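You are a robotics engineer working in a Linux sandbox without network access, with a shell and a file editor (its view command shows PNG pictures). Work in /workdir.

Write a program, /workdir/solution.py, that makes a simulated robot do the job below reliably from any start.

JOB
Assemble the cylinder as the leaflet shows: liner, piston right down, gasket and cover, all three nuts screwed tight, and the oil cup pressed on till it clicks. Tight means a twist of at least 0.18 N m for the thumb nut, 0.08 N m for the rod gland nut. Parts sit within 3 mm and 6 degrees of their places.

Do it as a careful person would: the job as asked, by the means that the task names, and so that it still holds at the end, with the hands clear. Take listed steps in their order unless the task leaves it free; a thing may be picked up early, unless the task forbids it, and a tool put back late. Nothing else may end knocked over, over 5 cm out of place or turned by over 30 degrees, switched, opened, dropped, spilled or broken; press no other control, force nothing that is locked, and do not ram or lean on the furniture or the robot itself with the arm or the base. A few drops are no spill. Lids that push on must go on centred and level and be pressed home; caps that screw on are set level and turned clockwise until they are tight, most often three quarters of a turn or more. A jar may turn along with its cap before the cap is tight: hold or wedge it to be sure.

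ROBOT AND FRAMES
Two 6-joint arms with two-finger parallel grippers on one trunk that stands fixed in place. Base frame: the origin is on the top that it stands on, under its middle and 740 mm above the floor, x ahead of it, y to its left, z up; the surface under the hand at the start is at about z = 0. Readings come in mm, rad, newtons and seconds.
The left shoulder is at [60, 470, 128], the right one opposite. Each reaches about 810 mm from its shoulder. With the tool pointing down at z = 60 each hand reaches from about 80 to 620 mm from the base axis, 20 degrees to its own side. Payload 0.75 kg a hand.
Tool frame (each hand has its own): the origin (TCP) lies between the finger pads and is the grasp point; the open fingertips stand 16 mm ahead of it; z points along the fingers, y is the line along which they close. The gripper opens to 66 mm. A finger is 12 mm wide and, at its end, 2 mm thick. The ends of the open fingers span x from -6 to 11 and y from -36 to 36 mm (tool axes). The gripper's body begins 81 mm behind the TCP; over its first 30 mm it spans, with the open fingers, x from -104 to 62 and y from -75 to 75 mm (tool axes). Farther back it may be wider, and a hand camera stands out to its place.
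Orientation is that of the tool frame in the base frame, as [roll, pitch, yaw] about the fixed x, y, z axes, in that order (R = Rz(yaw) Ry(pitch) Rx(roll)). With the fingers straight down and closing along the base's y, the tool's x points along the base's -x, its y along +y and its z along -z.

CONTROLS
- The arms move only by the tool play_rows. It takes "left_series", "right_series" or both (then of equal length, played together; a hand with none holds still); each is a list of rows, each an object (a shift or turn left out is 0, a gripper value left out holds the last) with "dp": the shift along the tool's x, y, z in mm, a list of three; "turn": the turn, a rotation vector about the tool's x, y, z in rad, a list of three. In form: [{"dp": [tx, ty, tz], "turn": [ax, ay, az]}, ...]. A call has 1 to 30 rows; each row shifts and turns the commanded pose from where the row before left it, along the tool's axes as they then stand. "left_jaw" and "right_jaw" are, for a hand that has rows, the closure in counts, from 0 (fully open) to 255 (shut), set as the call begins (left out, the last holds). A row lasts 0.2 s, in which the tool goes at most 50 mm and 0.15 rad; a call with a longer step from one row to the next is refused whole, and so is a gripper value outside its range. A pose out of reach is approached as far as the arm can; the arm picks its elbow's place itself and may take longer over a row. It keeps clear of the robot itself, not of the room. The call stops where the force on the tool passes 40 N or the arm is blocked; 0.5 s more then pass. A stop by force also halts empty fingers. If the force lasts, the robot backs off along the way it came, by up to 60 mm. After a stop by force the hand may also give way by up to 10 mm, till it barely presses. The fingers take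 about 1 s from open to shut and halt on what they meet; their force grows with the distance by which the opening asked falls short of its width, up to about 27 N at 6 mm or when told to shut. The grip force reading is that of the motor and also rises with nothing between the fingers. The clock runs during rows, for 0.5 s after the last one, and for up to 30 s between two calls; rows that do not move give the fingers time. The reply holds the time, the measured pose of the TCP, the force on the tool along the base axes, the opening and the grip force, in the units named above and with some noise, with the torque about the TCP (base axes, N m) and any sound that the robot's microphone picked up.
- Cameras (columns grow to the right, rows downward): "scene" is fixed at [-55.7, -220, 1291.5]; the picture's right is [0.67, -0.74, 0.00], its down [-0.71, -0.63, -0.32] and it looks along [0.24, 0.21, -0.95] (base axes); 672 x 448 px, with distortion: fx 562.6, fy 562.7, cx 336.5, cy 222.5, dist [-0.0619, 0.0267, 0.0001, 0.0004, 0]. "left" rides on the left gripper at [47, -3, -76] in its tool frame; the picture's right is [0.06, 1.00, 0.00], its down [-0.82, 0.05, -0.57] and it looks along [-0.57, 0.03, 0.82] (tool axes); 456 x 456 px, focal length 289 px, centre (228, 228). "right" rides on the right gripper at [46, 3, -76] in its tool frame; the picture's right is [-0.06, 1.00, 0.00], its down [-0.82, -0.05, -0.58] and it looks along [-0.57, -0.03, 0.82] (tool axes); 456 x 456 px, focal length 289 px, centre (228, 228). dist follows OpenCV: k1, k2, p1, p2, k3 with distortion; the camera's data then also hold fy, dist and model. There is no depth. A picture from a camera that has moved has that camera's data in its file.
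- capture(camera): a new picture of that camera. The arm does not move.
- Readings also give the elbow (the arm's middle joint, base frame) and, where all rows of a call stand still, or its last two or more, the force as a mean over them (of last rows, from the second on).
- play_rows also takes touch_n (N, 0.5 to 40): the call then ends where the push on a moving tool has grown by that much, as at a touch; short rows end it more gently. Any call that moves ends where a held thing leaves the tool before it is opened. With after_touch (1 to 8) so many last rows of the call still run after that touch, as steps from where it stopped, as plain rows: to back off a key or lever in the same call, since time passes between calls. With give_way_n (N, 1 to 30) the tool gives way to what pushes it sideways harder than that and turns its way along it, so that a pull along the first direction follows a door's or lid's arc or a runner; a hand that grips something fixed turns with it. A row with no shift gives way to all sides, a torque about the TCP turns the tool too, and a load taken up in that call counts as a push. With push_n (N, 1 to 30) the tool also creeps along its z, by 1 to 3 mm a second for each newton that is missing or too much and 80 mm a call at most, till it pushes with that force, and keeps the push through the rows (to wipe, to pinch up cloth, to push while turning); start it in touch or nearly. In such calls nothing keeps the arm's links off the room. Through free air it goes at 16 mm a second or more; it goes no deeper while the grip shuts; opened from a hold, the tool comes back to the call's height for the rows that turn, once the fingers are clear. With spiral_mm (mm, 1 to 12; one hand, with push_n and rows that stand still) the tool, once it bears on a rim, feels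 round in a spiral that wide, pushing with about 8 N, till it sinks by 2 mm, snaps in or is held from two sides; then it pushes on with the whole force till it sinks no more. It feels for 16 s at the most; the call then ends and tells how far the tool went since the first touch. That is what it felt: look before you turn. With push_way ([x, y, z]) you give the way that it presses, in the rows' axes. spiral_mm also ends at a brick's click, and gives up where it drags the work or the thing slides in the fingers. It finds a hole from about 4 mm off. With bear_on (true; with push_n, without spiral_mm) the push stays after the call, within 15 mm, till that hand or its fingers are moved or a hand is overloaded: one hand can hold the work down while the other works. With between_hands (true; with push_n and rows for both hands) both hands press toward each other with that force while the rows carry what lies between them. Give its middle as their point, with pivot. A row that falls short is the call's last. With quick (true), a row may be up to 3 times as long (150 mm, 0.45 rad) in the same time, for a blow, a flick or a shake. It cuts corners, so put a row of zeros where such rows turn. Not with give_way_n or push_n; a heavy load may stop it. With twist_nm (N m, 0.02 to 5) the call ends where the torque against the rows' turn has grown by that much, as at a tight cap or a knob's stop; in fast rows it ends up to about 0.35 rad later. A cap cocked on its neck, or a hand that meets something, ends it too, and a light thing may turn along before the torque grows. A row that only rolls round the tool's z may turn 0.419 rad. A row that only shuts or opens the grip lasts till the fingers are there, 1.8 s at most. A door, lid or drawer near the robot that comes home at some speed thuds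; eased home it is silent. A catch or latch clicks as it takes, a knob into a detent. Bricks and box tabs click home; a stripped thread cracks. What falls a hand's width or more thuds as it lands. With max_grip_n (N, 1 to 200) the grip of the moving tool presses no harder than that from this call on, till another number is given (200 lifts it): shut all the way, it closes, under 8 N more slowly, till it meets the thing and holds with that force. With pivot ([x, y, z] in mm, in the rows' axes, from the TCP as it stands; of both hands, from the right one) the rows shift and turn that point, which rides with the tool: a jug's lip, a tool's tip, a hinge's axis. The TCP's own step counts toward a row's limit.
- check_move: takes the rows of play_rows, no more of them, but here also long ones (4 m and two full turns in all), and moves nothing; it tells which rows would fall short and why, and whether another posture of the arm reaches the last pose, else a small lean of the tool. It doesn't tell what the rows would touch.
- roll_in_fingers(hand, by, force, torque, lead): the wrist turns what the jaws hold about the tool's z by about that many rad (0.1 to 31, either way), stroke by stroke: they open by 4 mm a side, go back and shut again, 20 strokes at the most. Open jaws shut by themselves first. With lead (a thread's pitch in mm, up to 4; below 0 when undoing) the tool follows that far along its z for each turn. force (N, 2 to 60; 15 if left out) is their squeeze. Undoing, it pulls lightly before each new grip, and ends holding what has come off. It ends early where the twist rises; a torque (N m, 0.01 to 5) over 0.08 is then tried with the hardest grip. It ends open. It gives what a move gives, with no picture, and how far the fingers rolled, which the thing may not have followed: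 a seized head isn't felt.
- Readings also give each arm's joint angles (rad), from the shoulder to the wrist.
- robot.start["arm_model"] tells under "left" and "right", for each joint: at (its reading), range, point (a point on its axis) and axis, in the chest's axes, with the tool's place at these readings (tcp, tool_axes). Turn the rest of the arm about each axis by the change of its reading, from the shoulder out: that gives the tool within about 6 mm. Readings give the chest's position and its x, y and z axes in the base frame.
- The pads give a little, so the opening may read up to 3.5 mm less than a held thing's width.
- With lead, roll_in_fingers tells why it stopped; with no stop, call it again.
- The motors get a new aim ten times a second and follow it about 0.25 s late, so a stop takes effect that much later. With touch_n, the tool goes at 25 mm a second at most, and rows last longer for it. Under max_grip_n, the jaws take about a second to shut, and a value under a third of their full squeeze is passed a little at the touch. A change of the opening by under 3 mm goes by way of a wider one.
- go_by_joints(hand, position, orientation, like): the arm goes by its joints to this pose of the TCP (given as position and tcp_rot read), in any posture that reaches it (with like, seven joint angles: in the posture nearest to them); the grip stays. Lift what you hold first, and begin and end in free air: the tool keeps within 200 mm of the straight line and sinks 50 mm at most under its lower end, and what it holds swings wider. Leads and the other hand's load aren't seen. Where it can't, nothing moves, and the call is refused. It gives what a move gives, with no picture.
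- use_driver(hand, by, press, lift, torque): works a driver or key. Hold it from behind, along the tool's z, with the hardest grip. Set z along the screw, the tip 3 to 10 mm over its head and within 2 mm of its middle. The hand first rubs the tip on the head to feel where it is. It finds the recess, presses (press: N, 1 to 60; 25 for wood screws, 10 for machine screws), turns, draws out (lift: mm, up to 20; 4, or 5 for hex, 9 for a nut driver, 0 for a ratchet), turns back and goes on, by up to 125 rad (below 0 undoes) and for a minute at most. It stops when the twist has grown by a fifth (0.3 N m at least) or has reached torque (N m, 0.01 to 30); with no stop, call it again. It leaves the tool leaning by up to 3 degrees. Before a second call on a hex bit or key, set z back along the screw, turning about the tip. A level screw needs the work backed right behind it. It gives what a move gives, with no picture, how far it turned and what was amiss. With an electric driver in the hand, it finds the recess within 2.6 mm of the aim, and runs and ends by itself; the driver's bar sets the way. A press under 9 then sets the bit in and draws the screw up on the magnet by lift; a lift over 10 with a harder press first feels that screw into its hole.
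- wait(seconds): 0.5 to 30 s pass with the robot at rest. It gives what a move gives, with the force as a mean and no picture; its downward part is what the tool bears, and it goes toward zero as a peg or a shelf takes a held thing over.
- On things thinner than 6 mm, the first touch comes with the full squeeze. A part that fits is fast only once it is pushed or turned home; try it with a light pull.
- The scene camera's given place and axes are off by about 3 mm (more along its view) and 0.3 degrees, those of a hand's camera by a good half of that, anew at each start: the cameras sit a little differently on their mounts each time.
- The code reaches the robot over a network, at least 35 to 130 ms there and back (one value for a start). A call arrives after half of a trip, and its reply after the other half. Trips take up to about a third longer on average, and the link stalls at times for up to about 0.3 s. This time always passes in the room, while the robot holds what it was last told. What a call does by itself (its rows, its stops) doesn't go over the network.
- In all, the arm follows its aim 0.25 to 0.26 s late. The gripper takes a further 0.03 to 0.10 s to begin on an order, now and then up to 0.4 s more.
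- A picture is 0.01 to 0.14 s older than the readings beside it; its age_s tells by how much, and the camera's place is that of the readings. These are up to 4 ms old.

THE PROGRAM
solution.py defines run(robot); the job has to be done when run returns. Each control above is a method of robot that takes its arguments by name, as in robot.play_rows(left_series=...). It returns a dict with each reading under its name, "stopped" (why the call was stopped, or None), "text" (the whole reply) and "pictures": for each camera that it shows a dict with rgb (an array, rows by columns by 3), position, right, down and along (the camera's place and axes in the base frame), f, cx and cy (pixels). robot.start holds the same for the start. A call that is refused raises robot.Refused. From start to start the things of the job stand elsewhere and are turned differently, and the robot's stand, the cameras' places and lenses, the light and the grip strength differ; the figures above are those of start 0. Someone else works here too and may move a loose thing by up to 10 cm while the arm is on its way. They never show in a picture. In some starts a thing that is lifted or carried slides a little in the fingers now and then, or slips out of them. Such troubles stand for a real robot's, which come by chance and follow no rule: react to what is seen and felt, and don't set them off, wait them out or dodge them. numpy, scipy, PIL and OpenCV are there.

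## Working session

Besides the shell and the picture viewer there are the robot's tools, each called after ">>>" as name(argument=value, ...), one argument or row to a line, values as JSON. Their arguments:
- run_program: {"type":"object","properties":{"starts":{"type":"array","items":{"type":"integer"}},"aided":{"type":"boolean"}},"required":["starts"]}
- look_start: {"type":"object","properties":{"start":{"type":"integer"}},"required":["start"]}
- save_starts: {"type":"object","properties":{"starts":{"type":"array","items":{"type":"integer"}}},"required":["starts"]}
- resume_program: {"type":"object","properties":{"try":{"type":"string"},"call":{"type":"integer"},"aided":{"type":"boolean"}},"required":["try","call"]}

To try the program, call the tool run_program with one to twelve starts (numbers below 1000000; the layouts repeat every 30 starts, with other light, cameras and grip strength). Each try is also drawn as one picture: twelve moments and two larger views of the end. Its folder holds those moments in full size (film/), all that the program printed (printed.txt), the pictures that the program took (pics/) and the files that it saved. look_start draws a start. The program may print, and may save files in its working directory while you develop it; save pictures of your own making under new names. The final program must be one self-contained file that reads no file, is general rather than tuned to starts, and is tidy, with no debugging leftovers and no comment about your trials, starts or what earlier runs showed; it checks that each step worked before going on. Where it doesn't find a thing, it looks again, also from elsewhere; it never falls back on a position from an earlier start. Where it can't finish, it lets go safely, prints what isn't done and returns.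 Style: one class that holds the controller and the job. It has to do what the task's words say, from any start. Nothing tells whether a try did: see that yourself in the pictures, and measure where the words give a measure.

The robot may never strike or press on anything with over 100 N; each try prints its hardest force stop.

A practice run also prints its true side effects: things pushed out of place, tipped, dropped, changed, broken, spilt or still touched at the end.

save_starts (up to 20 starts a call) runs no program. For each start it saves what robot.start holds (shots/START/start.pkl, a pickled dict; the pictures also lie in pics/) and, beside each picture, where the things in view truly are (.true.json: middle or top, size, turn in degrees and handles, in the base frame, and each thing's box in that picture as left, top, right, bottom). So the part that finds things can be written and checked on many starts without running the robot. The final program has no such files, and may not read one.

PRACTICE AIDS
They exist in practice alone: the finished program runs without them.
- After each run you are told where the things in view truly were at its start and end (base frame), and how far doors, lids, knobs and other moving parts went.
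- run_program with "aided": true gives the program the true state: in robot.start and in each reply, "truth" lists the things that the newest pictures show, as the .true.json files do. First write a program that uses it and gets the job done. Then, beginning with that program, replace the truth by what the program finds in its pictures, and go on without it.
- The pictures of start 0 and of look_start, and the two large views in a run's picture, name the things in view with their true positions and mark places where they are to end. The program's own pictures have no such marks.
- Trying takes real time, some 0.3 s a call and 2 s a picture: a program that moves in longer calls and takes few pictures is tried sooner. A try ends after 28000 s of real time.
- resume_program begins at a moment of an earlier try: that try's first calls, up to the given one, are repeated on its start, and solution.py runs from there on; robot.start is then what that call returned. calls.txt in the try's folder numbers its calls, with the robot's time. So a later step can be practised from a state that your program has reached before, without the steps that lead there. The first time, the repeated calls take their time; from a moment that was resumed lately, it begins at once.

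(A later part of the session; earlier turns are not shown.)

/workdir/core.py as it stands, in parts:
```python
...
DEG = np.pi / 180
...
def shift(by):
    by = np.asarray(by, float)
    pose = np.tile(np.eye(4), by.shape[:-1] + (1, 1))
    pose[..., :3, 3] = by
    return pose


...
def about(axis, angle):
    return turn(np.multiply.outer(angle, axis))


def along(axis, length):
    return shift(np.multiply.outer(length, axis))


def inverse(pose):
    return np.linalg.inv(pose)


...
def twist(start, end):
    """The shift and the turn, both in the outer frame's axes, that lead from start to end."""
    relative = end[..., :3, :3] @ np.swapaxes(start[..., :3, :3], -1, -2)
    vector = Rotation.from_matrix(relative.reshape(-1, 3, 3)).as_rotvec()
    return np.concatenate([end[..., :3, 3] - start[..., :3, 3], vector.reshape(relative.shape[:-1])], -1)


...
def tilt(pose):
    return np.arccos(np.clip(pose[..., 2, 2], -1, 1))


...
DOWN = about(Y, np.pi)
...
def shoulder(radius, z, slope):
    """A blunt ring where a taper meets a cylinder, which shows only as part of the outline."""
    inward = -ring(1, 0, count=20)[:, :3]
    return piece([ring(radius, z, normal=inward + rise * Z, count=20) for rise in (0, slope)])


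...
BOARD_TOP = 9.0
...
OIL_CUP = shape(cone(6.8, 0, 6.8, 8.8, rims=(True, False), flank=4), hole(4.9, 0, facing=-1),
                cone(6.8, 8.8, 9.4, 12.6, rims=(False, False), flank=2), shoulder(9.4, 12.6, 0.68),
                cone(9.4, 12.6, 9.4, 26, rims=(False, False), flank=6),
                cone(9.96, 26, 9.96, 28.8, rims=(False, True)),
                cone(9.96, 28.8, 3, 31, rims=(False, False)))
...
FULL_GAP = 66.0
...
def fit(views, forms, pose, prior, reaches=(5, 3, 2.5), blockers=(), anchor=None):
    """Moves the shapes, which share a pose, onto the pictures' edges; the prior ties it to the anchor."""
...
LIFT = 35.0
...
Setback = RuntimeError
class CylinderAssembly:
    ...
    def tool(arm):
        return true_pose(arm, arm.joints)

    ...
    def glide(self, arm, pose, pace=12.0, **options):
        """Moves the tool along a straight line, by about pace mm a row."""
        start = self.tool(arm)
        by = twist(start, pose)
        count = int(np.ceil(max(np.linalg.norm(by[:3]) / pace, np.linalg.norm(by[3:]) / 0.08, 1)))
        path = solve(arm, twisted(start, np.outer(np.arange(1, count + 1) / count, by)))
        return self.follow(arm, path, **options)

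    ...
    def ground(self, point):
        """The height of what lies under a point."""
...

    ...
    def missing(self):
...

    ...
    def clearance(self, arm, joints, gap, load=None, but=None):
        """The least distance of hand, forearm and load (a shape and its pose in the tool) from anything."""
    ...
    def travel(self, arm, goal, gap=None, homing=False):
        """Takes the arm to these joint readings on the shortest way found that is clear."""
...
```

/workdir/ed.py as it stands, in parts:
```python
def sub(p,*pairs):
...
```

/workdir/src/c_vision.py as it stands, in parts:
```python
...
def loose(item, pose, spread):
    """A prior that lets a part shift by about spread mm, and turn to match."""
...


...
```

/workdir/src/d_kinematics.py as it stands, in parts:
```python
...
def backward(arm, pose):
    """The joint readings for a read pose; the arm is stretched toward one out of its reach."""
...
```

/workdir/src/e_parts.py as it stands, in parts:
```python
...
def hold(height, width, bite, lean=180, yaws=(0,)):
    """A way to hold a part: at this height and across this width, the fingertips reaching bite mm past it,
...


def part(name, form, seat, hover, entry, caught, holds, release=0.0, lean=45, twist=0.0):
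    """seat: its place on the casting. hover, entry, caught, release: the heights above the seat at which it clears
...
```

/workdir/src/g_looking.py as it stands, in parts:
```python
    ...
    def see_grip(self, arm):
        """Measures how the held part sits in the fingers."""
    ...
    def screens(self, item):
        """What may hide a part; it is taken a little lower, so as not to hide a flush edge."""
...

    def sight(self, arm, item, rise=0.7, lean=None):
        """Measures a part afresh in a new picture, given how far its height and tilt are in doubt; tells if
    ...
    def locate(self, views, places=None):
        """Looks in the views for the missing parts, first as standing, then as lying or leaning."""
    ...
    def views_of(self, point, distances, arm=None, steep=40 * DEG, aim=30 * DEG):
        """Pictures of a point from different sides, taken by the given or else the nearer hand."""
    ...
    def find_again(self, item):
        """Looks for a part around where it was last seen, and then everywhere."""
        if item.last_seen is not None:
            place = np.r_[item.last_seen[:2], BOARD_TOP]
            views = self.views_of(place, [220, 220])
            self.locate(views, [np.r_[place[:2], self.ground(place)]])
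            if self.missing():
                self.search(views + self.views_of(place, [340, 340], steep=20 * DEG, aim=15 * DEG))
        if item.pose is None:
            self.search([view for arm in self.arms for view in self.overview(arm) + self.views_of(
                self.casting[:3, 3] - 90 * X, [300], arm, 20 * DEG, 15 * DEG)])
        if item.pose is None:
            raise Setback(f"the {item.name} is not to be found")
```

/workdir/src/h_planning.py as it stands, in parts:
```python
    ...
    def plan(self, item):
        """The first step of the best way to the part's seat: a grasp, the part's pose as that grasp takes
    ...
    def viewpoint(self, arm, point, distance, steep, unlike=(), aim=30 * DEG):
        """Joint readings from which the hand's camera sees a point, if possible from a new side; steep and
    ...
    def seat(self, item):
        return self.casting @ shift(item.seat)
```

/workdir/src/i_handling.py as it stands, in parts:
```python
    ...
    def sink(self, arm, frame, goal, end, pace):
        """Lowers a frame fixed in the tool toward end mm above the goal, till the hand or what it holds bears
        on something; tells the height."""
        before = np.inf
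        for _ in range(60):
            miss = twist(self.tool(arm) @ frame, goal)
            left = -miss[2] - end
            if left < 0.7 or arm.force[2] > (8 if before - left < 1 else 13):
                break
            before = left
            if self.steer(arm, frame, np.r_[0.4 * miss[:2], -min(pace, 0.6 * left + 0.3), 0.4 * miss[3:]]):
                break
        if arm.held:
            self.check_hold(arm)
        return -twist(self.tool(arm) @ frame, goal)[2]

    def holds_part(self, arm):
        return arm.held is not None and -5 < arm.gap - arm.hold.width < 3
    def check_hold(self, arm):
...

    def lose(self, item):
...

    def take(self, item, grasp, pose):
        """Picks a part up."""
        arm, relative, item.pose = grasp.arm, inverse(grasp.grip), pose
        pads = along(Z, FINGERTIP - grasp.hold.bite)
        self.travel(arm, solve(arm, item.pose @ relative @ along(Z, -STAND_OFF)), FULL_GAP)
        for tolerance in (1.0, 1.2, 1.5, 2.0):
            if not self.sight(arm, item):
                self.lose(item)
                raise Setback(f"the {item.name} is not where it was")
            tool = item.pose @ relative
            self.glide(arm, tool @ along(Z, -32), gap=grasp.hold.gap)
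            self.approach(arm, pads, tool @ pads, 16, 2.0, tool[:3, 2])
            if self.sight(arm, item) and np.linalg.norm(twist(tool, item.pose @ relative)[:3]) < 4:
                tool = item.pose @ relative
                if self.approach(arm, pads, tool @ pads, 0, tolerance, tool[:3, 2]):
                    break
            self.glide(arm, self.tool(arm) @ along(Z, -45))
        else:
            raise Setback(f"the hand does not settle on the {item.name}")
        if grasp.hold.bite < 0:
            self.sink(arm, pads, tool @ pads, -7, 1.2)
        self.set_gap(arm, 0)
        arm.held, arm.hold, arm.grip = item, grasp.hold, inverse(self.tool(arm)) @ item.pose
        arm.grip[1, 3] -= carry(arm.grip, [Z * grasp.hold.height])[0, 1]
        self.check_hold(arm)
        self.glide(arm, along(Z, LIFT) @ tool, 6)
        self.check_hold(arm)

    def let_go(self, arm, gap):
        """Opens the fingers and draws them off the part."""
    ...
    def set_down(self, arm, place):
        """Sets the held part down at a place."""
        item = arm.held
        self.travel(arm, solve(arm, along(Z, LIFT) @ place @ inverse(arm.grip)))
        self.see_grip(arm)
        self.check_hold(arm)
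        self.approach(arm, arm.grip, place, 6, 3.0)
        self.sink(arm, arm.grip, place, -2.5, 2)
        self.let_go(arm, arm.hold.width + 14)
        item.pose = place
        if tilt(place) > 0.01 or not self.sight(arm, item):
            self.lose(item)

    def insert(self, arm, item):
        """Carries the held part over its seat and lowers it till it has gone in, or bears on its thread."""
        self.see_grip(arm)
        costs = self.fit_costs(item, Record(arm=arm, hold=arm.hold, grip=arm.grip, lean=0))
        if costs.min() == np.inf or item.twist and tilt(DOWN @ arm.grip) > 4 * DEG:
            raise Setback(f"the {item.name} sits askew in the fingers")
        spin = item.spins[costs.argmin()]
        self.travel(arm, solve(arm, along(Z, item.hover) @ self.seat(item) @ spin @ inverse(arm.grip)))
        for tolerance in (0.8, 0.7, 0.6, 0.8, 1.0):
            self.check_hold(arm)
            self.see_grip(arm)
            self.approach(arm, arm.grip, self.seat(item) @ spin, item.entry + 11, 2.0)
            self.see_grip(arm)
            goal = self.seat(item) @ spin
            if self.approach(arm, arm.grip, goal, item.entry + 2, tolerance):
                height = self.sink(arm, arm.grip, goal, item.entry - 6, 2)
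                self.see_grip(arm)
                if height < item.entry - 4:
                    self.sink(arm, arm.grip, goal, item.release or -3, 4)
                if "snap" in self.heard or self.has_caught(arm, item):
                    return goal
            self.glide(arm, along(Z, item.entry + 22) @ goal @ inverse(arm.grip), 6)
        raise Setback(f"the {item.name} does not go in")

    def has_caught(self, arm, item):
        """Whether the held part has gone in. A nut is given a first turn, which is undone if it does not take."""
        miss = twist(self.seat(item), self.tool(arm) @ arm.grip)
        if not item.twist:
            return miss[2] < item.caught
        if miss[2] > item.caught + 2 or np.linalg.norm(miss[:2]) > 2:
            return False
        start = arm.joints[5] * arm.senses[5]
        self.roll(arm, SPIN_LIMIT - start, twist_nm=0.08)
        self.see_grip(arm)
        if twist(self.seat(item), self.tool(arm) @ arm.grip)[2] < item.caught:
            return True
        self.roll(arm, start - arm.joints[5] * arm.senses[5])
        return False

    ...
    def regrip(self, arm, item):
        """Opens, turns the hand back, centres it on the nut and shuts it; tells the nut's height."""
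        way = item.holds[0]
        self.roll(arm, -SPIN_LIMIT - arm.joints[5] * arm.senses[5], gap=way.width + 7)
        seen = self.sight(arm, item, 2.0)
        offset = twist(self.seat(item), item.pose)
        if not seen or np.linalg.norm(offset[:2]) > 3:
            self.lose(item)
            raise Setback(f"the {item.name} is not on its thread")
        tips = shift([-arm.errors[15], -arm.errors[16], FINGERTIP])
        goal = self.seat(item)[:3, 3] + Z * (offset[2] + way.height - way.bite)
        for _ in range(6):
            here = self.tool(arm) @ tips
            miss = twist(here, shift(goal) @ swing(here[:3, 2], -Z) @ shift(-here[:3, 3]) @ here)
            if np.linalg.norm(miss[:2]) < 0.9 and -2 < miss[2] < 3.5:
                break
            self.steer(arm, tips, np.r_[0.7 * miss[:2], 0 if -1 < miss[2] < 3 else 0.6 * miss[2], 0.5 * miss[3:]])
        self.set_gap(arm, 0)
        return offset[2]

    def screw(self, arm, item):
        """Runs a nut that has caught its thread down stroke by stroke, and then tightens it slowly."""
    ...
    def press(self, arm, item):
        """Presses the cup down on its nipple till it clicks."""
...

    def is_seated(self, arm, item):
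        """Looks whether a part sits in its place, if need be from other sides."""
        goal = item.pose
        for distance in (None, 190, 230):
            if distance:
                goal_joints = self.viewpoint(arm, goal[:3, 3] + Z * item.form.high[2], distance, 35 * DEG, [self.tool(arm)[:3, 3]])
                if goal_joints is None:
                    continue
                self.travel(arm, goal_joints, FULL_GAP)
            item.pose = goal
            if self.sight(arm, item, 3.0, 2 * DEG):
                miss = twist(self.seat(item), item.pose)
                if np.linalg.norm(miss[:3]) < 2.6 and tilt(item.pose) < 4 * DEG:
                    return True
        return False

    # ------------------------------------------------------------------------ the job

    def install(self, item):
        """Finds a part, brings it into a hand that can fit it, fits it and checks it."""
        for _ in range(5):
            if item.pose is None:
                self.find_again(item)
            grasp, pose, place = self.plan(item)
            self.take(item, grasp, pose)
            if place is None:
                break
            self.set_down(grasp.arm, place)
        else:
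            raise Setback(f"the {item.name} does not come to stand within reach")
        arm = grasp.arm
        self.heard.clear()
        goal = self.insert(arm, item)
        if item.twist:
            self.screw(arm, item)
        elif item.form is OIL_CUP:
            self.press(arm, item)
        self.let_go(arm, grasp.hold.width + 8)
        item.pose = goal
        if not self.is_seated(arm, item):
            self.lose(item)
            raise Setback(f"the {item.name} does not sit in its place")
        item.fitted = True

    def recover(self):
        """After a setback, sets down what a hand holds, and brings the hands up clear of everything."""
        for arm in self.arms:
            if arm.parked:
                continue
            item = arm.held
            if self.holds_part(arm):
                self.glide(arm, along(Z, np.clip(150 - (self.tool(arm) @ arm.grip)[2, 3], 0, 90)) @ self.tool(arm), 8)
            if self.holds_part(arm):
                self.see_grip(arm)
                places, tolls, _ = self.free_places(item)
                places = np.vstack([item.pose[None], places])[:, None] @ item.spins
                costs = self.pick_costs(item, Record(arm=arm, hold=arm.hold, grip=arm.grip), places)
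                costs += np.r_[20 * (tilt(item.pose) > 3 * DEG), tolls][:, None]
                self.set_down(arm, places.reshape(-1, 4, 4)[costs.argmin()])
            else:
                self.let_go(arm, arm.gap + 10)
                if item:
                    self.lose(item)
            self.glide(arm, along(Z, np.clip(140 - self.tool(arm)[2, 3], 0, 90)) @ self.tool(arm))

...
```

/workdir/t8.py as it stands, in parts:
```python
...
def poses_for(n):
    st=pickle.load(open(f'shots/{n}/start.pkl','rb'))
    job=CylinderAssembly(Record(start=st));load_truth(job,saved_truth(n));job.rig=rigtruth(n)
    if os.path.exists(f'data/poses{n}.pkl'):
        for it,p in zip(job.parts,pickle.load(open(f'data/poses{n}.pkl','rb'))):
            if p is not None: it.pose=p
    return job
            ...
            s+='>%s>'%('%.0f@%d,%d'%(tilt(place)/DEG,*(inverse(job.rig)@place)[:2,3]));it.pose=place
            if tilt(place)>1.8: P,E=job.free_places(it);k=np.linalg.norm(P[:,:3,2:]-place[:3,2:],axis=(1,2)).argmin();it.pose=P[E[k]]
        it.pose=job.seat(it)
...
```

```bash
cd /workdir && python3 - <<'E'
from ed import sub
s=open('src/i_handling.py').read()
a=s.index('    def install(self, item):');b=s.index('    def recover(self):')
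s=s[:a]+'''    def bring(self, item):
        """Brings a part onto its seat, by way of new grips if need be; tells the arm that then holds it,
        or None if the part has fallen into its place."""
        for _ in range(6):
            if item.pose is None:
                self.find_again(item)
            height = self.height(item, item.pose)
            if height < 2.5 and not item.twist:
                return None
            grasp, pose, place = self.plan(item)
            arm = grasp.arm
            self.take(item, grasp, pose)
            if item.twist and height < item.caught:
                return arm
            self.glide(arm, along(Z, max(LIFT, item.hover - height)) @ item.pose @ inverse(arm.grip), 6)
            self.check_hold(arm)
            if place is None:
                self.insert(arm, item)
                return arm
            self.set_down(arm, place)
        raise Setback(f"the {item.name} does not come to stand within reach")

    def install(self, item):
        """Fits a part, makes it fast and checks it."""
        arm = self.bring(item)
        if arm:
            if item.twist:
                self.screw(arm, item)
            elif item.form is OIL_CUP:
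                self.press(arm, item)
            self.let_go(arm, arm.hold.width + 8)
            self.check_seat(arm, item)
        item.fitted = True

'''+s[b:]
a=s.index('    def is_seated(self');b=s.index('    # ------------------------------------------------------------------------ the job')
s=s[:a]+'''    def check_seat(self, arm, item):
        """Looks whether a part sits in its place, if need be from other sides."""
        top, eyes = self.seat(item)[:3, 3] + Z * item.form.high[2], []
        for distance in (190, 230, 270, None):
            item.pose = self.seat(item)
            if self.sight(arm, item, 3.0, 2 * DEG) and tilt(item.pose) < 4 * DEG and (
                    np.linalg.norm(twist(self.seat(item), item.pose)[:3]) < 2.6):
                return
            eyes.append((self.tool(arm) @ arm.mount)[:3, 3])
            goal = distance and self.viewpoint(arm, top, distance, 35 * DEG, eyes)
            if goal is not None:
                self.travel(arm, goal, FULL_GAP)
        self.lose(item)
        raise Setback(f"the {item.name} does not sit in its place")

'''+s[b:]
open('src/i_handling.py','w').write(s)
sub('src/i_handling.py',
('''        self.check_hold(arm)
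        self.glide(arm, along(Z, LIFT) @ tool, 6)
        self.check_hold(arm)
''','''        self.check_hold(arm)
'''),
('"""Picks a part up."""','"""Closes a hand on a part."""'),
('''        self.see_grip(arm)
        costs = self.fit_costs''','''        self.heard.clear()
        self.see_grip(arm)
        costs = self.fit_costs'''),
('''self.has_caught(arm, item):
                    return goal''','''self.has_caught(arm, item):
                    return'''),
('''        miss = twist(self.seat(item), self.tool(arm) @ arm.grip)
        if not item.twist:
            return miss[2] < item.caught
        if miss[2] > item.caught + 2 or np.linalg.norm(miss[:2]) > 2:
            return False
''','''        height = self.height(item, self.tool(arm) @ arm.grip, 2 if item.twist else 6)
        if not item.twist or height > item.caught + 2:
            return height < item.caught
'''),
('if twist(self.seat(item), self.tool(arm) @ arm.grip)[2] < item.caught:','if self.height(item, self.tool(arm) @ arm.grip) < item.caught:'),
('''        seen = self.sight(arm, item, 2.0)
        offset = twist(self.seat(item), item.pose)
        if not seen or np.linalg.norm(offset[:2]) > 3:
''','''        height = self.height(item, item.pose) if self.sight(arm, item, 2.0) else np.inf
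        if height == np.inf:
'''),
('Z * (offset[2] + way.height','Z * (height + way.height'),('return offset[2]','return height'))
sub('src/h_planning.py',
('''        return self.casting @ shift(item.seat)
''','''        return self.casting @ shift(item.seat)

    def height(self, item, pose, aside=3.5):
        """How high a part with this pose is over its seat; infinite if it is not upright over it."""
        miss = twist(self.seat(item), pose)
        turned = not item.round and abs(np.sin(miss[5])) > 0.1
        return np.inf if np.linalg.norm(miss[:2]) > aside or tilt(pose) > 10 * DEG or turned else miss[2]
'''))
sub('src/g_looking.py',
('''        """Looks for a part around where it was last seen, and then everywhere."""
        if item.last_seen is not None:
            place = np.r_[item.last_seen[:2], BOARD_TOP]
            views = self.views_of(place, [220, 220])
            self.locate(views, [np.r_[place[:2], self.ground(place)]])
            if self.missing():
''','''        """Looks for a part around where it was last seen, on its seat, and then everywhere."""
        if item.last_seen is not None:
            place = np.r_[item.last_seen[:2], self.ground(item.last_seen)]
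            views = self.views_of(place, [220, 220])
            seat = self.seat(item)
            found = max((fit(views, [item.form], along(Z, height) @ seat, loose(item, seat, 3), (6, 4, 2.5),
                             self.screens(item)) for height in np.arange(0, item.entry + 4, 4)), key=evidence)
            if found.score > 0.75 and found.count > 40 and np.linalg.norm(place - seat[:3, 3]) < 100:
                item.pose = found.pose
            self.locate(views, [place])
            if self.missing():
'''))
E
python3 build.py; sed -i 's/j\.rig=d/j.casting=j.board=d/' off.py; sed -i 's/job\.rig=rigtruth/job.casting=job.board=rigtruth/; s/job\.rig/job.casting/g; s/P,E=job.free/P,_,E=job.free/' t8.py; python3 t8.py 2 7 10 16 21 24 & 
cat > t16.py <<'E'
from t8 import *
for n in range(30):
    job=poses_for(n);s=''
    if job.leaflet is None: print(n,'no leaflet');continue
    for arm in job.arms:
        side=np.sign(arm.shoulder[1]);goal=backward(arm,shift(arm.shoulder+[200,-side*40,100])@about(Z,-side*.4)@DOWN)
        for it in job.parts: it.pose=it.pose if it.pose is not None else job.seat(it)
        c=job.clearance(arm,np.linspace(arm.joints,goal,30),66);s+=' %s start %.0f min %.0f'%(arm.side,c[0],c.min())
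    print(n,s)
E
python3 t16.py; wait
```

```text
2 [335.  20.]  lin:l0[0.0]f1.7 pis:l15[0.1]f0.6 gas:l0[0.5]f2.5 cov:l0[0.3]f1.2 thu:r30[0.9]>0@-150,130>l0[0.1]f0.6 thu:r0[0.1]f1.4 gla:r15[1.6]>0@-150,130>l0[1.1]f2.0 oil:r15[0.3]f1.6 22s
7 [185.  70.]  lin:l0[0.1]f1.4 pis:l0[0.0]f0.1 gas:l0[1.2]f2.2 cov:l0[0.4]f0.7 thu:l0[0.5]f0.7 thu:r0[0.1]f0.9 gla(T31):r-15[2.3]>0@-50,-130>l0[1.2]f1.9 oil:r0[0.1]f2.2 19s
0  left start 218 min 207 right start 193 min 191
1  left start 146 min 132 right start 302 min 199
2  left start 250 min 212 right start 217 min 212
3  left start 152 min 150 right start 150 min 148
4  left start 265 min 212 right start 269 min 212
5  left start 188 min 188 right start 187 min 187
6  left start 216 min 212 right start 240 min 212
7  left start 154 min 154 right start 187 min 187
8  left start 270 min 212 right start 180 min 178
9  left start 161 min 159 right start 154 min 152
10  left start 193 min 187 right start 135 min 118
11  left start 217 min 212 right start 218 min 212
12  left start 308 min 167 right start 116 min 116
13  left start 190 min 188 right start 244 min 212
14  left start 184 min 178 right start 188 min 188
15  left start 156 min 155 right start 143 min 141
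16  left start 217 min 204 right start 116 min 116
17  left start 106 min 104 right start 106 min 105
18  left start 152 min 150 right start 116 min 113
19  left start 240 min 206 right start 187 min 187
20  left start 162 min 149 right start 130 min 126
21  left start 261 min 212 right start 242 min 200
22  left start 148 min 147 right start 141 min 139
23  left start 147 min 141 right start 133 min 133
24  left start 205 min 198 right start 130 min 119
25  left start 219 min 212 right start 171 min 171
26  left start 120 min 119 right start 149 min 127
27  left start 178 min 178 right start 187 min 187
28  left start 311 min 212 right start 189 min 183
29  left start 104 min 102 right start 110 min 108
10 [185.  20.]  lin:l0[0.0]f1.4 pis:l0[0.0]f0.1 gas:l0[0.7]f2.2 cov(T7):l0[0.3]f0.7 thu:r0[0.1]f1.5 thu:r0[0.2]f1.0 gla(T24):r-15[1.5]>0@15,-200>r0[1.1]f1.9 oil(T149):r-165[1.6]>120@26,-276>r45[2.2]>0@80,-200>r0[0.1]f1.7 39s
16 [235.  20.]  lin:l0[0.0]f1.4 pis:l0[0.0]f0.1 gas:l0[0.6]f2.2 cov:l0[0.3]f0.7 thu:l0[2.9]f0.7 thu:r0[0.1]f1.3 gla:r0[1.1]f2.1 oil(T87):r-90[1.8]>90@95,-200>r-45[3.0]>0@-50,-200>r0[0.1]f1.7 31s
21 [235.  20.]  lin:l0[0.0]f1.4 pis(T59):l-60[0.9]>0@-50,130>l0[0.0]f0.1 gas:l0[0.6]f2.2 cov(T8):l0[0.2]f0.9 thu:l15[0.5]>0@80,130>l0[0.1]f0.7 thu:r0[0.1]f1.3 gla:r0[1.1]f2.1 oil:r15[0.3]f1.7 27s
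24 [185.  70.]  lin:l0[0.0]f1.4 pis:l0[0.0]f0.1 gas:l0[1.2]f2.2 cov:l0[0.6]f0.6 thu:l0[0.3]f0.7 thu:r0[0.1]f0.9 gla(T24):r-15[1.5]>0@-50,-130>l0[1.2]f1.9 oil(T149):r-165[1.7]>120@3,-263>r45[2.2]>0@15,-130>l0[0.2]f1.6 37s
```

>>> run_program(
  starts=[2,7,10,34,35,36,38,39,42,49,52,57],
  aided=true,
)

```text
start 2: the program ran to its end; ended at 1094 s after 804 calls; force stops 0; side effects: none; picture: runs/028_start2/film.png
truly, at the start (base frame, mm): cylinder liner middle [290.0, 155.0, 37.0], turned -88.0 degrees; piston middle [393.0, 154.0, 59.0], turned 49.0 degrees; cover gasket middle [295.0, 265.0, 22.0], turned -90.0 degrees; cylinder cover middle [445.0, 242.0, 22.0], turned -14.0 degrees; thumb nut middle [319.0, -124.0, 22.0], turned 131.0 degrees; thumb nut middle [295.0, -243.0, 22.0], turned 165.0 degrees; rod gland nut middle [492.0, -108.0, 8.0], turned -105.0 degrees; oil cup middle [346.0, -227.0, 25.0], turned 57.0 degrees; cylinder casting middle [335.0, 20.0, 53.0], turned -90.0 degrees; cylinder board middle [350.0, 20.0, 11.0], turned -90.0 degrees; leaflet middle [625.0, 20.0, 133.0], turned -90.0 degrees
truly, at the end (base frame, mm): piston middle [336.0, 20.0, 73.0], turned 37.0 degrees; cover gasket middle [335.0, 20.0, 80.0], turned -90.0 degrees; cylinder cover middle [336.0, 19.0, 93.0], turned -90.0 degrees; thumb nut middle [336.0, 60.0, 100.0], turned 5.0 degrees; thumb nut middle [335.0, -20.0, 100.0], turned -65.0 degrees; rod gland nut middle [336.0, 19.0, 107.0], turned 105.0 degrees; oil cup middle [292.0, 20.0, 73.0], turned 12.0 degrees
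The cylinder is assembled.
#803 1090 DONE oil cup

start 7: the program ran to its end; ended at 2121 s after 1040 calls; force stops 0; side effects: none; picture: runs/028_start7/film.png
truly, at the start (base frame, mm): cylinder liner middle [158.0, 222.0, 37.0], turned 137.0 degrees; piston middle [288.0, 162.0, 59.0], turned 38.0 degrees; cover gasket middle [145.0, 315.0, 22.0], turned -90.0 degrees; cylinder cover middle [272.0, 335.0, 22.0], turned 63.0 degrees; thumb nut middle [191.0, -77.0, 22.0], turned -115.0 degrees; thumb nut middle [210.0, -206.0, 22.0], turned 157.0 degrees; rod gland nut middle [318.0, -44.0, 13.0], turned 153.0 degrees; oil cup middle [255.0, -161.0, 25.0], turned 6.0 degrees; leaflet middle [458.0, 94.0, 133.0], turned -89.0 degrees
truly, at the end (base frame, mm): piston middle [179.0, 76.0, 73.0], turned 67.0 degrees; cover gasket middle [179.0, 75.0, 80.0], turned -46.0 degrees; cylinder cover middle [179.0, 76.0, 93.0], turned 134.0 degrees; thumb nut middle [151.0, 104.0, 100.0], turned 57.0 degrees; thumb nut middle [207.0, 47.0, 100.0], turned -18.0 degrees; rod gland nut middle [179.0, 76.0, 109.0], turned -58.0 degrees; oil cup middle [255.0, -161.0, 25.0], turned 6.0 degrees; leaflet middle [458.0, 94.0, 133.0], turned -89.0 degrees; cylinder casting middle [179.0, 76.0, 53.0], turned -46.0 degrees; cylinder board middle [200.0, 70.0, 11.0], turned -90.0 degrees
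Setback: the gland nut is not on its thread.
Setback: the gland nut is not to be found.
Setback: the gland nut is not to be found.
Setback: the gland nut is not to be found.
Setback: the gland nut is not to be found.
Setback: the gland nut is not to be found.
Not done: gland nut, oil cup.
#1035 2103 recover

start 10: the program ran to its end; ended at 1146 s after 795 calls; force stops 0; side effects: none; picture: runs/028_start10/film.png
truly, at the start (base frame, mm): cylinder liner middle [140.0, 155.0, 37.0], turned -88.0 degrees; piston middle [255.0, 159.0, 59.0], turned 41.0 degrees; cover gasket middle [145.0, 265.0, 22.0], turned -90.0 degrees; cylinder cover middle [327.0, 312.0, 19.0], turned 11.0 degrees; thumb nut middle [171.0, -98.0, 22.0], turned -108.0 degrees; thumb nut middle [151.0, -212.0, 22.0], turned 76.0 degrees; rod gland nut middle [321.0, -105.0, 12.0], turned -38.0 degrees; oil cup middle [344.0, -168.0, 17.0], turned 143.0 degrees; leaflet middle [460.0, -58.0, 133.0], turned -93.0 degrees; cylinder casting middle [185.0, 20.0, 53.0], turned -90.0 degrees; cylinder board middle [200.0, 20.0, 11.0], turned -90.0 degrees
truly, at the end (base frame, mm): piston middle [185.0, 20.0, 73.0], turned 26.0 degrees; cover gasket middle [185.0, 20.0, 80.0], turned -90.0 degrees; cylinder cover middle [185.0, 20.0, 93.0], turned -91.0 degrees; thumb nut middle [185.0, 60.0, 100.0], turned 23.0 degrees; thumb nut middle [185.0, -20.0, 100.0], turned -152.0 degrees; rod gland nut middle [185.0, 20.0, 107.0], turned 11.0 degrees; oil cup middle [142.0, 20.0, 73.0], turned -84.0 degrees; leaflet middle [460.0, -58.0, 133.0], turned -93.0 degrees
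Setback: the cover is not where it was.
The cylinder is assembled.
#794 1140 DONE oil cup

start 34: the program ran to its end; ended at 907 s after 664 calls; force stops 0; side effects: none; picture: runs/028_start34/film.png
truly, at the start (base frame, mm): cylinder liner middle [240.0, 105.0, 37.0], turned -88.0 degrees; piston middle [427.0, 105.0, 50.0], turned -20.0 degrees; cover gasket middle [245.0, 215.0, 22.0], turned -90.0 degrees; cylinder cover middle [345.0, 215.0, 22.0], turned -92.0 degrees; thumb nut middle [295.0, -170.0, 22.0], turned -56.0 degrees; thumb nut middle [256.0, -274.0, 22.0], turned -110.0 degrees; rod gland nut middle [435.0, -215.0, 8.0], turned 2.0 degrees; oil cup middle [333.0, -323.0, 25.0], turned 86.0 degrees; cylinder casting middle [285.0, -30.0, 53.0], turned -90.0 degrees; cylinder board middle [300.0, -30.0, 11.0], turned -90.0 degrees; leaflet middle [565.0, 0.0, 133.0], turned -90.0 degrees
truly, at the end (base frame, mm): piston middle [285.0, -30.0, 73.0], turned -34.0 degrees; cover gasket middle [285.0, -30.0, 80.0], turned -90.0 degrees; cylinder cover middle [285.0, -30.0, 93.0], turned -91.0 degrees; thumb nut middle [285.0, 10.0, 100.0], turned 74.0 degrees; thumb nut middle [285.0, -70.0, 100.0], turned 35.0 degrees; rod gland nut middle [285.0, -30.0, 107.0], turned -119.0 degrees; oil cup middle [242.0, -30.0, 73.0], turned 56.0 degrees; cylinder casting middle [285.0, -30.0, 53.0], turned -90.0 degrees
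Setback: the liner is not where it was.
The cylinder is assembled.
#663 902 DONE oil cup

start 35: the program ran to its end; ended at 923 s after 704 calls; force stops 0; side effects: none; picture: runs/028_start35/film.png
truly, at the start (base frame, mm): cylinder liner middle [206.0, 183.0, 37.0], turned 31.0 degrees; piston middle [327.0, 176.0, 50.0], turned 175.0 degrees; cover gasket middle [145.0, 315.0, 22.0], turned -90.0 degrees; cylinder cover middle [286.0, 309.0, 22.0], turned 141.0 degrees; thumb nut middle [154.0, -78.0, 22.0], turned -95.0 degrees; thumb nut middle [201.0, -186.0, 22.0], turned 117.0 degrees; rod gland nut middle [247.0, -33.0, 17.0], turned 144.0 degrees; oil cup middle [268.0, -94.0, 25.0], turned 146.0 degrees; leaflet middle [464.0, 90.0, 133.0], turned -88.0 degrees; cylinder casting middle [185.0, 70.0, 53.0], turned -90.0 degrees; cylinder board middle [200.0, 70.0, 11.0], turned -90.0 degrees
truly, at the end (base frame, mm): piston middle [185.0, 70.0, 73.0], turned 145.0 degrees; cover gasket middle [185.0, 70.0, 80.0], turned -90.0 degrees; cylinder cover middle [185.0, 70.0, 93.0], turned 90.0 degrees; thumb nut middle [185.0, 110.0, 100.0], turned 39.0 degrees; thumb nut middle [185.0, 30.0, 100.0], turned -98.0 degrees; rod gland nut middle [185.0, 70.0, 107.0], turned -67.0 degrees; oil cup middle [142.0, 70.0, 73.0], turned -140.0 degrees; leaflet middle [464.0, 90.0, 133.0], turned -88.0 degrees; cylinder casting middle [185.0, 70.0, 53.0], turned -90.0 degrees; cylinder board middle [200.0, 70.0, 11.0], turned -90.0 degrees
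#256 323 STOPPED stopped in row 15 (left hand): the held thing left the tool; the commanded pose is now the measured one
Setback: the arm was stopped on its way: stopped in row 15 (left hand): the held thing left the tool; the commanded pose is now the measured one.
The cylinder is assembled.
#703 918 DONE oil cup

start 36: the program ran to its end; ended at 1218 s after 713 calls; force stops 0; side effects: none; picture: runs/028_start36/film.png
truly, at the start (base frame, mm): cylinder liner middle [279.0, 70.0, 37.0], turned -53.0 degrees; piston middle [424.0, 53.0, 59.0], turned -128.0 degrees; cover gasket middle [295.0, 165.0, 22.0], turned -90.0 degrees; cylinder cover middle [417.0, 216.0, 22.0], turned 176.0 degrees; thumb nut middle [282.0, -225.0, 22.0], turned -49.0 degrees; thumb nut middle [315.0, -329.0, 22.0], turned -140.0 degrees; rod gland nut middle [433.0, -205.0, 17.0], turned -155.0 degrees; oil cup middle [435.0, -332.0, 25.0], turned -50.0 degrees; cylinder casting middle [335.0, -80.0, 53.0], turned -90.0 degrees; cylinder board middle [350.0, -80.0, 11.0], turned -90.0 degrees; leaflet middle [598.0, -64.0, 133.0], turned -96.0 degrees
truly, at the end (base frame, mm): cylinder liner middle [335.0, -80.0, 51.0], turned -69.0 degrees; piston middle [335.0, -80.0, 73.0], turned -143.0 degrees; cover gasket middle [334.0, -81.0, 80.0], turned -90.0 degrees; cylinder cover middle [412.0, -19.0, 24.0], turned 136.0 degrees; thumb nut middle [282.0, -225.0, 22.0], turned -49.0 degrees; thumb nut middle [315.0, -329.0, 22.0], turned -140.0 degrees; rod gland nut middle [433.0, -205.0, 17.0], turned -155.0 degrees; oil cup middle [435.0, -332.0, 25.0], turned -50.0 degrees; cylinder casting middle [335.0, -80.0, 53.0], turned -90.0 degrees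; cylinder board middle [350.0, -80.0, 11.0], turned -90.0 degrees
Setback: the cover is not where it was.
#395 479 STOPPED stopped in row 21 (left hand): the held thing left the tool; the commanded pose is now the measured one
Setback: the arm was stopped on its way: stopped in row 21 (left hand): the held thing left the tool; the commanded pose is now the measured one.
Setback: no clear way for the arm.
Setback: the cover is not to be found.
Setback: the cover is not to be found.
Setback: no clear way for the arm.
Not done: cover, thumb nut, thumb nut, gland nut, oil cup.
#708 1193 recover

start 38: the program ran to its end; ended at 778 s after 617 calls; force stops 0; side effects: none; picture: runs/028_start38/film.png
truly, at the start (base frame, mm): cylinder liner middle [232.0, 72.0, 37.0], turned 21.0 degrees; piston middle [395.0, 104.0, 59.0], turned -33.0 degrees; cover gasket middle [245.0, 215.0, 22.0], turned -90.0 degrees; cylinder cover middle [364.0, 232.0, 22.0], turned -92.0 degrees; thumb nut middle [301.0, -172.0, 22.0], turned 97.0 degrees; thumb nut middle [258.0, -315.0, 22.0], turned -2.0 degrees; rod gland nut middle [375.0, -173.0, 17.0], turned 93.0 degrees; oil cup middle [386.0, -238.0, 25.0], turned -84.0 degrees; cylinder casting middle [285.0, -30.0, 53.0], turned -90.0 degrees; cylinder board middle [300.0, -30.0, 11.0], turned -90.0 degrees; leaflet middle [544.0, 48.0, 133.0], turned -89.0 degrees
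truly, at the end (base frame, mm): piston middle [284.0, -29.0, 73.0], turned -51.0 degrees; cover gasket middle [284.0, -28.0, 87.0], turned -90.0 degrees; cylinder cover middle [284.0, -28.0, 92.0], turned -90.0 degrees; thumb nut middle [301.0, -172.0, 22.0], turned 97.0 degrees; thumb nut middle [258.0, -315.0, 22.0], turned -2.0 degrees; rod gland nut middle [375.0, -173.0, 17.0], turned 93.0 degrees; oil cup middle [386.0, -238.0, 25.0], turned -84.0 degrees; cylinder casting middle [284.0, -29.0, 53.0], turned -90.0 degrees
Setback: the gasket does not sit in its place.
Setback: the gasket is not where it was.
Setback: the gasket does not sit in its place.
Setback: the gasket does not sit in its place.
Setback: the gasket does not sit in its place.
Setback: the gasket does not sit in its place.
Not done: gasket, cover, thumb nut, thumb nut, gland nut, oil cup.
#612 769 recover

start 39: the program ran to its end; ended at 883 s after 687 calls; force stops 0; side effects: none; picture: runs/028_start39/film.png
truly, at the start (base frame, mm): cylinder liner middle [190.0, 105.0, 37.0], turned -88.0 degrees; piston middle [392.0, 84.0, 50.0], turned -125.0 degrees; cover gasket middle [195.0, 215.0, 22.0], turned -90.0 degrees; cylinder cover middle [344.0, 295.0, 21.0], turned 57.0 degrees; thumb nut middle [190.0, -165.0, 22.0], turned -90.0 degrees; thumb nut middle [225.0, -227.0, 22.0], turned 152.0 degrees; rod gland nut middle [394.0, -17.0, 8.0], turned -143.0 degrees; oil cup middle [317.0, -256.0, 25.0], turned 101.0 degrees; cylinder casting middle [235.0, -30.0, 53.0], turned -90.0 degrees; leaflet middle [525.0, -15.0, 133.0], turned -90.0 degrees; cylinder board middle [250.0, -30.0, 11.0], turned -90.0 degrees
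truly, at the end (base frame, mm): piston middle [235.0, -30.0, 73.0], turned -155.0 degrees; cover gasket middle [235.0, -29.0, 80.0], turned -90.0 degrees; cylinder cover middle [235.0, -29.0, 93.0], turned -90.0 degrees; thumb nut middle [235.0, 10.0, 100.0], turned 40.0 degrees; thumb nut middle [235.0, -70.0, 100.0], turned -75.0 degrees; rod gland nut middle [235.0, -29.0, 107.0], turned -24.0 degrees; oil cup middle [192.0, -30.0, 73.0], turned 56.0 degrees; cylinder casting middle [235.0, -30.0, 53.0], turned -90.0 degrees
The cylinder is assembled.
#686 878 DONE oil cup

start 42: the program ran to its end; ended at 405 s after 268 calls; force stops 0; side effects: none; picture: runs/028_start42/film.png
truly, at the start (base frame, mm): cylinder liner middle [216.0, 113.0, 37.0], turned -89.0 degrees; piston middle [336.0, 90.0, 59.0], turned 21.0 degrees; cover gasket middle [195.0, 265.0, 22.0], turned -90.0 degrees; cylinder cover middle [290.0, 306.0, 22.0], turned -105.0 degrees; thumb nut middle [190.0, -115.0, 22.0], turned -90.0 degrees; thumb nut middle [216.0, -164.0, 22.0], turned 158.0 degrees; rod gland nut middle [296.0, -81.0, 17.0], turned -105.0 degrees; oil cup middle [312.0, -159.0, 25.0], turned -52.0 degrees; leaflet middle [491.0, 121.0, 133.0], turned -86.0 degrees; cylinder casting middle [235.0, 20.0, 53.0], turned -90.0 degrees; cylinder board middle [250.0, 20.0, 11.0], turned -90.0 degrees
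truly, at the end (base frame, mm): cylinder liner middle [235.0, 20.0, 51.0], turned -103.0 degrees; piston middle [336.0, 90.0, 59.0], turned 21.0 degrees; cover gasket middle [195.0, 265.0, 22.0], turned -90.0 degrees; cylinder cover middle [290.0, 306.0, 22.0], turned -105.0 degrees; thumb nut middle [190.0, -115.0, 22.0], turned -90.0 degrees; thumb nut middle [216.0, -164.0, 22.0], turned 158.0 degrees; rod gland nut middle [296.0, -81.0, 17.0], turned -105.0 degrees; oil cup middle [312.0, -159.0, 25.0], turned -52.0 degrees; leaflet middle [491.0, 121.0, 133.0], turned -86.0 degrees
Setback: the liner is not in the fingers.
Setback: the liner does not sit in its place.
Setback: the liner is not in the fingers.
Setback: the liner is not in the fingers.
Setback: the liner is not in the fingers.
Setback: the liner is not in the fingers.
Not done: liner, piston, gasket, cover, thumb nut, thumb nut, gland nut, oil cup.
#263 395 recover

start 49: the program ran to its end; ended at 859 s after 657 calls; force stops 0; side effects: none; picture: runs/028_start49/film.png
truly, at the start (base frame, mm): cylinder liner middle [243.0, 184.0, 37.0], turned 47.0 degrees; piston middle [320.0, 195.0, 59.0], turned 153.0 degrees; cover gasket middle [195.0, 315.0, 22.0], turned -90.0 degrees; cylinder cover middle [284.0, 339.0, 22.0], turned -102.0 degrees; thumb nut middle [190.0, -65.0, 22.0], turned -90.0 degrees; thumb nut middle [234.0, -92.0, 22.0], turned 162.0 degrees; rod gland nut middle [334.0, -9.0, 17.0], turned 171.0 degrees; oil cup middle [305.0, -132.0, 25.0], turned 146.0 degrees; cylinder casting middle [235.0, 70.0, 53.0], turned -90.0 degrees; cylinder board middle [250.0, 70.0, 11.0], turned -90.0 degrees; leaflet middle [501.0, 150.0, 133.0],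 turned -94.0 degrees
truly, at the end (base frame, mm): piston middle [235.0, 70.0, 73.0], turned 136.0 degrees; cover gasket middle [235.0, 71.0, 80.0], turned -90.0 degrees; cylinder cover middle [235.0, 70.0, 93.0], turned -90.0 degrees; thumb nut middle [235.0, 110.0, 100.0], turned 41.0 degrees; thumb nut middle [235.0, 30.0, 100.0], turned -54.0 degrees; rod gland nut middle [235.0, 70.0, 107.0], turned -54.0 degrees; oil cup middle [192.0, 70.0, 73.0], turned 101.0 degrees; leaflet middle [501.0, 150.0, 133.0], turned -94.0 degrees; cylinder casting middle [235.0, 70.0, 53.0], turned -90.0 degrees; cylinder board middle [250.0, 70.0, 11.0], turned -90.0 degrees
The cylinder is assembled.
#656 853 DONE oil cup

start 52: the program ran to its end; ended at 932 s after 711 calls; force stops 0; side effects: none; picture: runs/028_start52/film.png
truly, at the start (base frame, mm): cylinder liner middle [190.0, 105.0, 37.0], turned -88.0 degrees; piston middle [410.0, 114.0, 41.0], turned 141.0 degrees; cover gasket middle [195.0, 215.0, 22.0], turned -90.0 degrees; cylinder cover middle [295.0, 215.0, 22.0], turned -92.0 degrees; thumb nut middle [206.0, -168.0, 22.0], turned -63.0 degrees; thumb nut middle [241.0, -243.0, 22.0], turned -152.0 degrees; rod gland nut middle [356.0, -136.0, 17.0], turned 44.0 degrees; oil cup middle [300.0, -233.0, 25.0], turned 44.0 degrees; cylinder casting middle [235.0, -30.0, 53.0], turned -90.0 degrees; cylinder board middle [250.0, -30.0, 11.0], turned -90.0 degrees; leaflet middle [511.0, -2.0, 133.0], turned -91.0 degrees
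truly, at the end (base frame, mm): piston middle [235.0, -30.0, 73.0], turned 124.0 degrees; cover gasket middle [235.0, -30.0, 80.0], turned -90.0 degrees; cylinder cover middle [235.0, -30.0, 93.0], turned -90.0 degrees; thumb nut middle [235.0, 10.0, 100.0], turned 67.0 degrees; thumb nut middle [235.0, -70.0, 100.0], turned -5.0 degrees; rod gland nut middle [235.0, -30.0, 107.0], turned -151.0 degrees; oil cup middle [192.0, -30.0, 73.0], turned 180.0 degrees; cylinder casting middle [235.0, -30.0, 53.0], turned -90.0 degrees
The cylinder is assembled.
#710 925 DONE oil cup

start 57: the program ran to its end; ended at 925 s after 679 calls; force stops 0; side effects: none; picture: runs/028_start57/film.png
truly, at the start (base frame, mm): cylinder liner middle [213.0, 184.0, 37.0], turned -9.0 degrees; piston middle [334.0, 200.0, 59.0], turned 121.0 degrees; cover gasket middle [195.0, 315.0, 22.0], turned -90.0 degrees; cylinder cover middle [333.0, 293.0, 22.0], turned -124.0 degrees; thumb nut middle [235.0, -26.0, 22.0], turned 169.0 degrees; thumb nut middle [201.0, -169.0, 22.0], turned -78.0 degrees; rod gland nut middle [328.0, -93.0, 17.0], turned 179.0 degrees; oil cup middle [295.0, -221.0, 25.0], turned -131.0 degrees; cylinder casting middle [235.0, 70.0, 53.0], turned -90.0 degrees; cylinder board middle [250.0, 70.0, 11.0], turned -90.0 degrees; leaflet middle [505.0, 119.0, 133.0], turned -92.0 degrees
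truly, at the end (base frame, mm): piston middle [236.0, 70.0, 73.0], turned 106.0 degrees; cylinder cover middle [235.0, 70.0, 93.0], turned -90.0 degrees; thumb nut middle [235.0, 110.0, 100.0], turned -64.0 degrees; thumb nut middle [235.0, 30.0, 100.0], turned 69.0 degrees; rod gland nut middle [235.0, 70.0, 107.0], turned 16.0 degrees; oil cup middle [192.0, 70.0, 73.0], turned -160.0 degrees; cylinder casting middle [235.0, 70.0, 53.0], turned -90.0 degrees; leaflet middle [505.0, 119.0, 133.0], turned -92.0 degrees; cylinder board middle [250.0, 70.0, 11.0], turned -90.0 degrees
The cylinder is assembled.
#678 918 DONE oil cup
```

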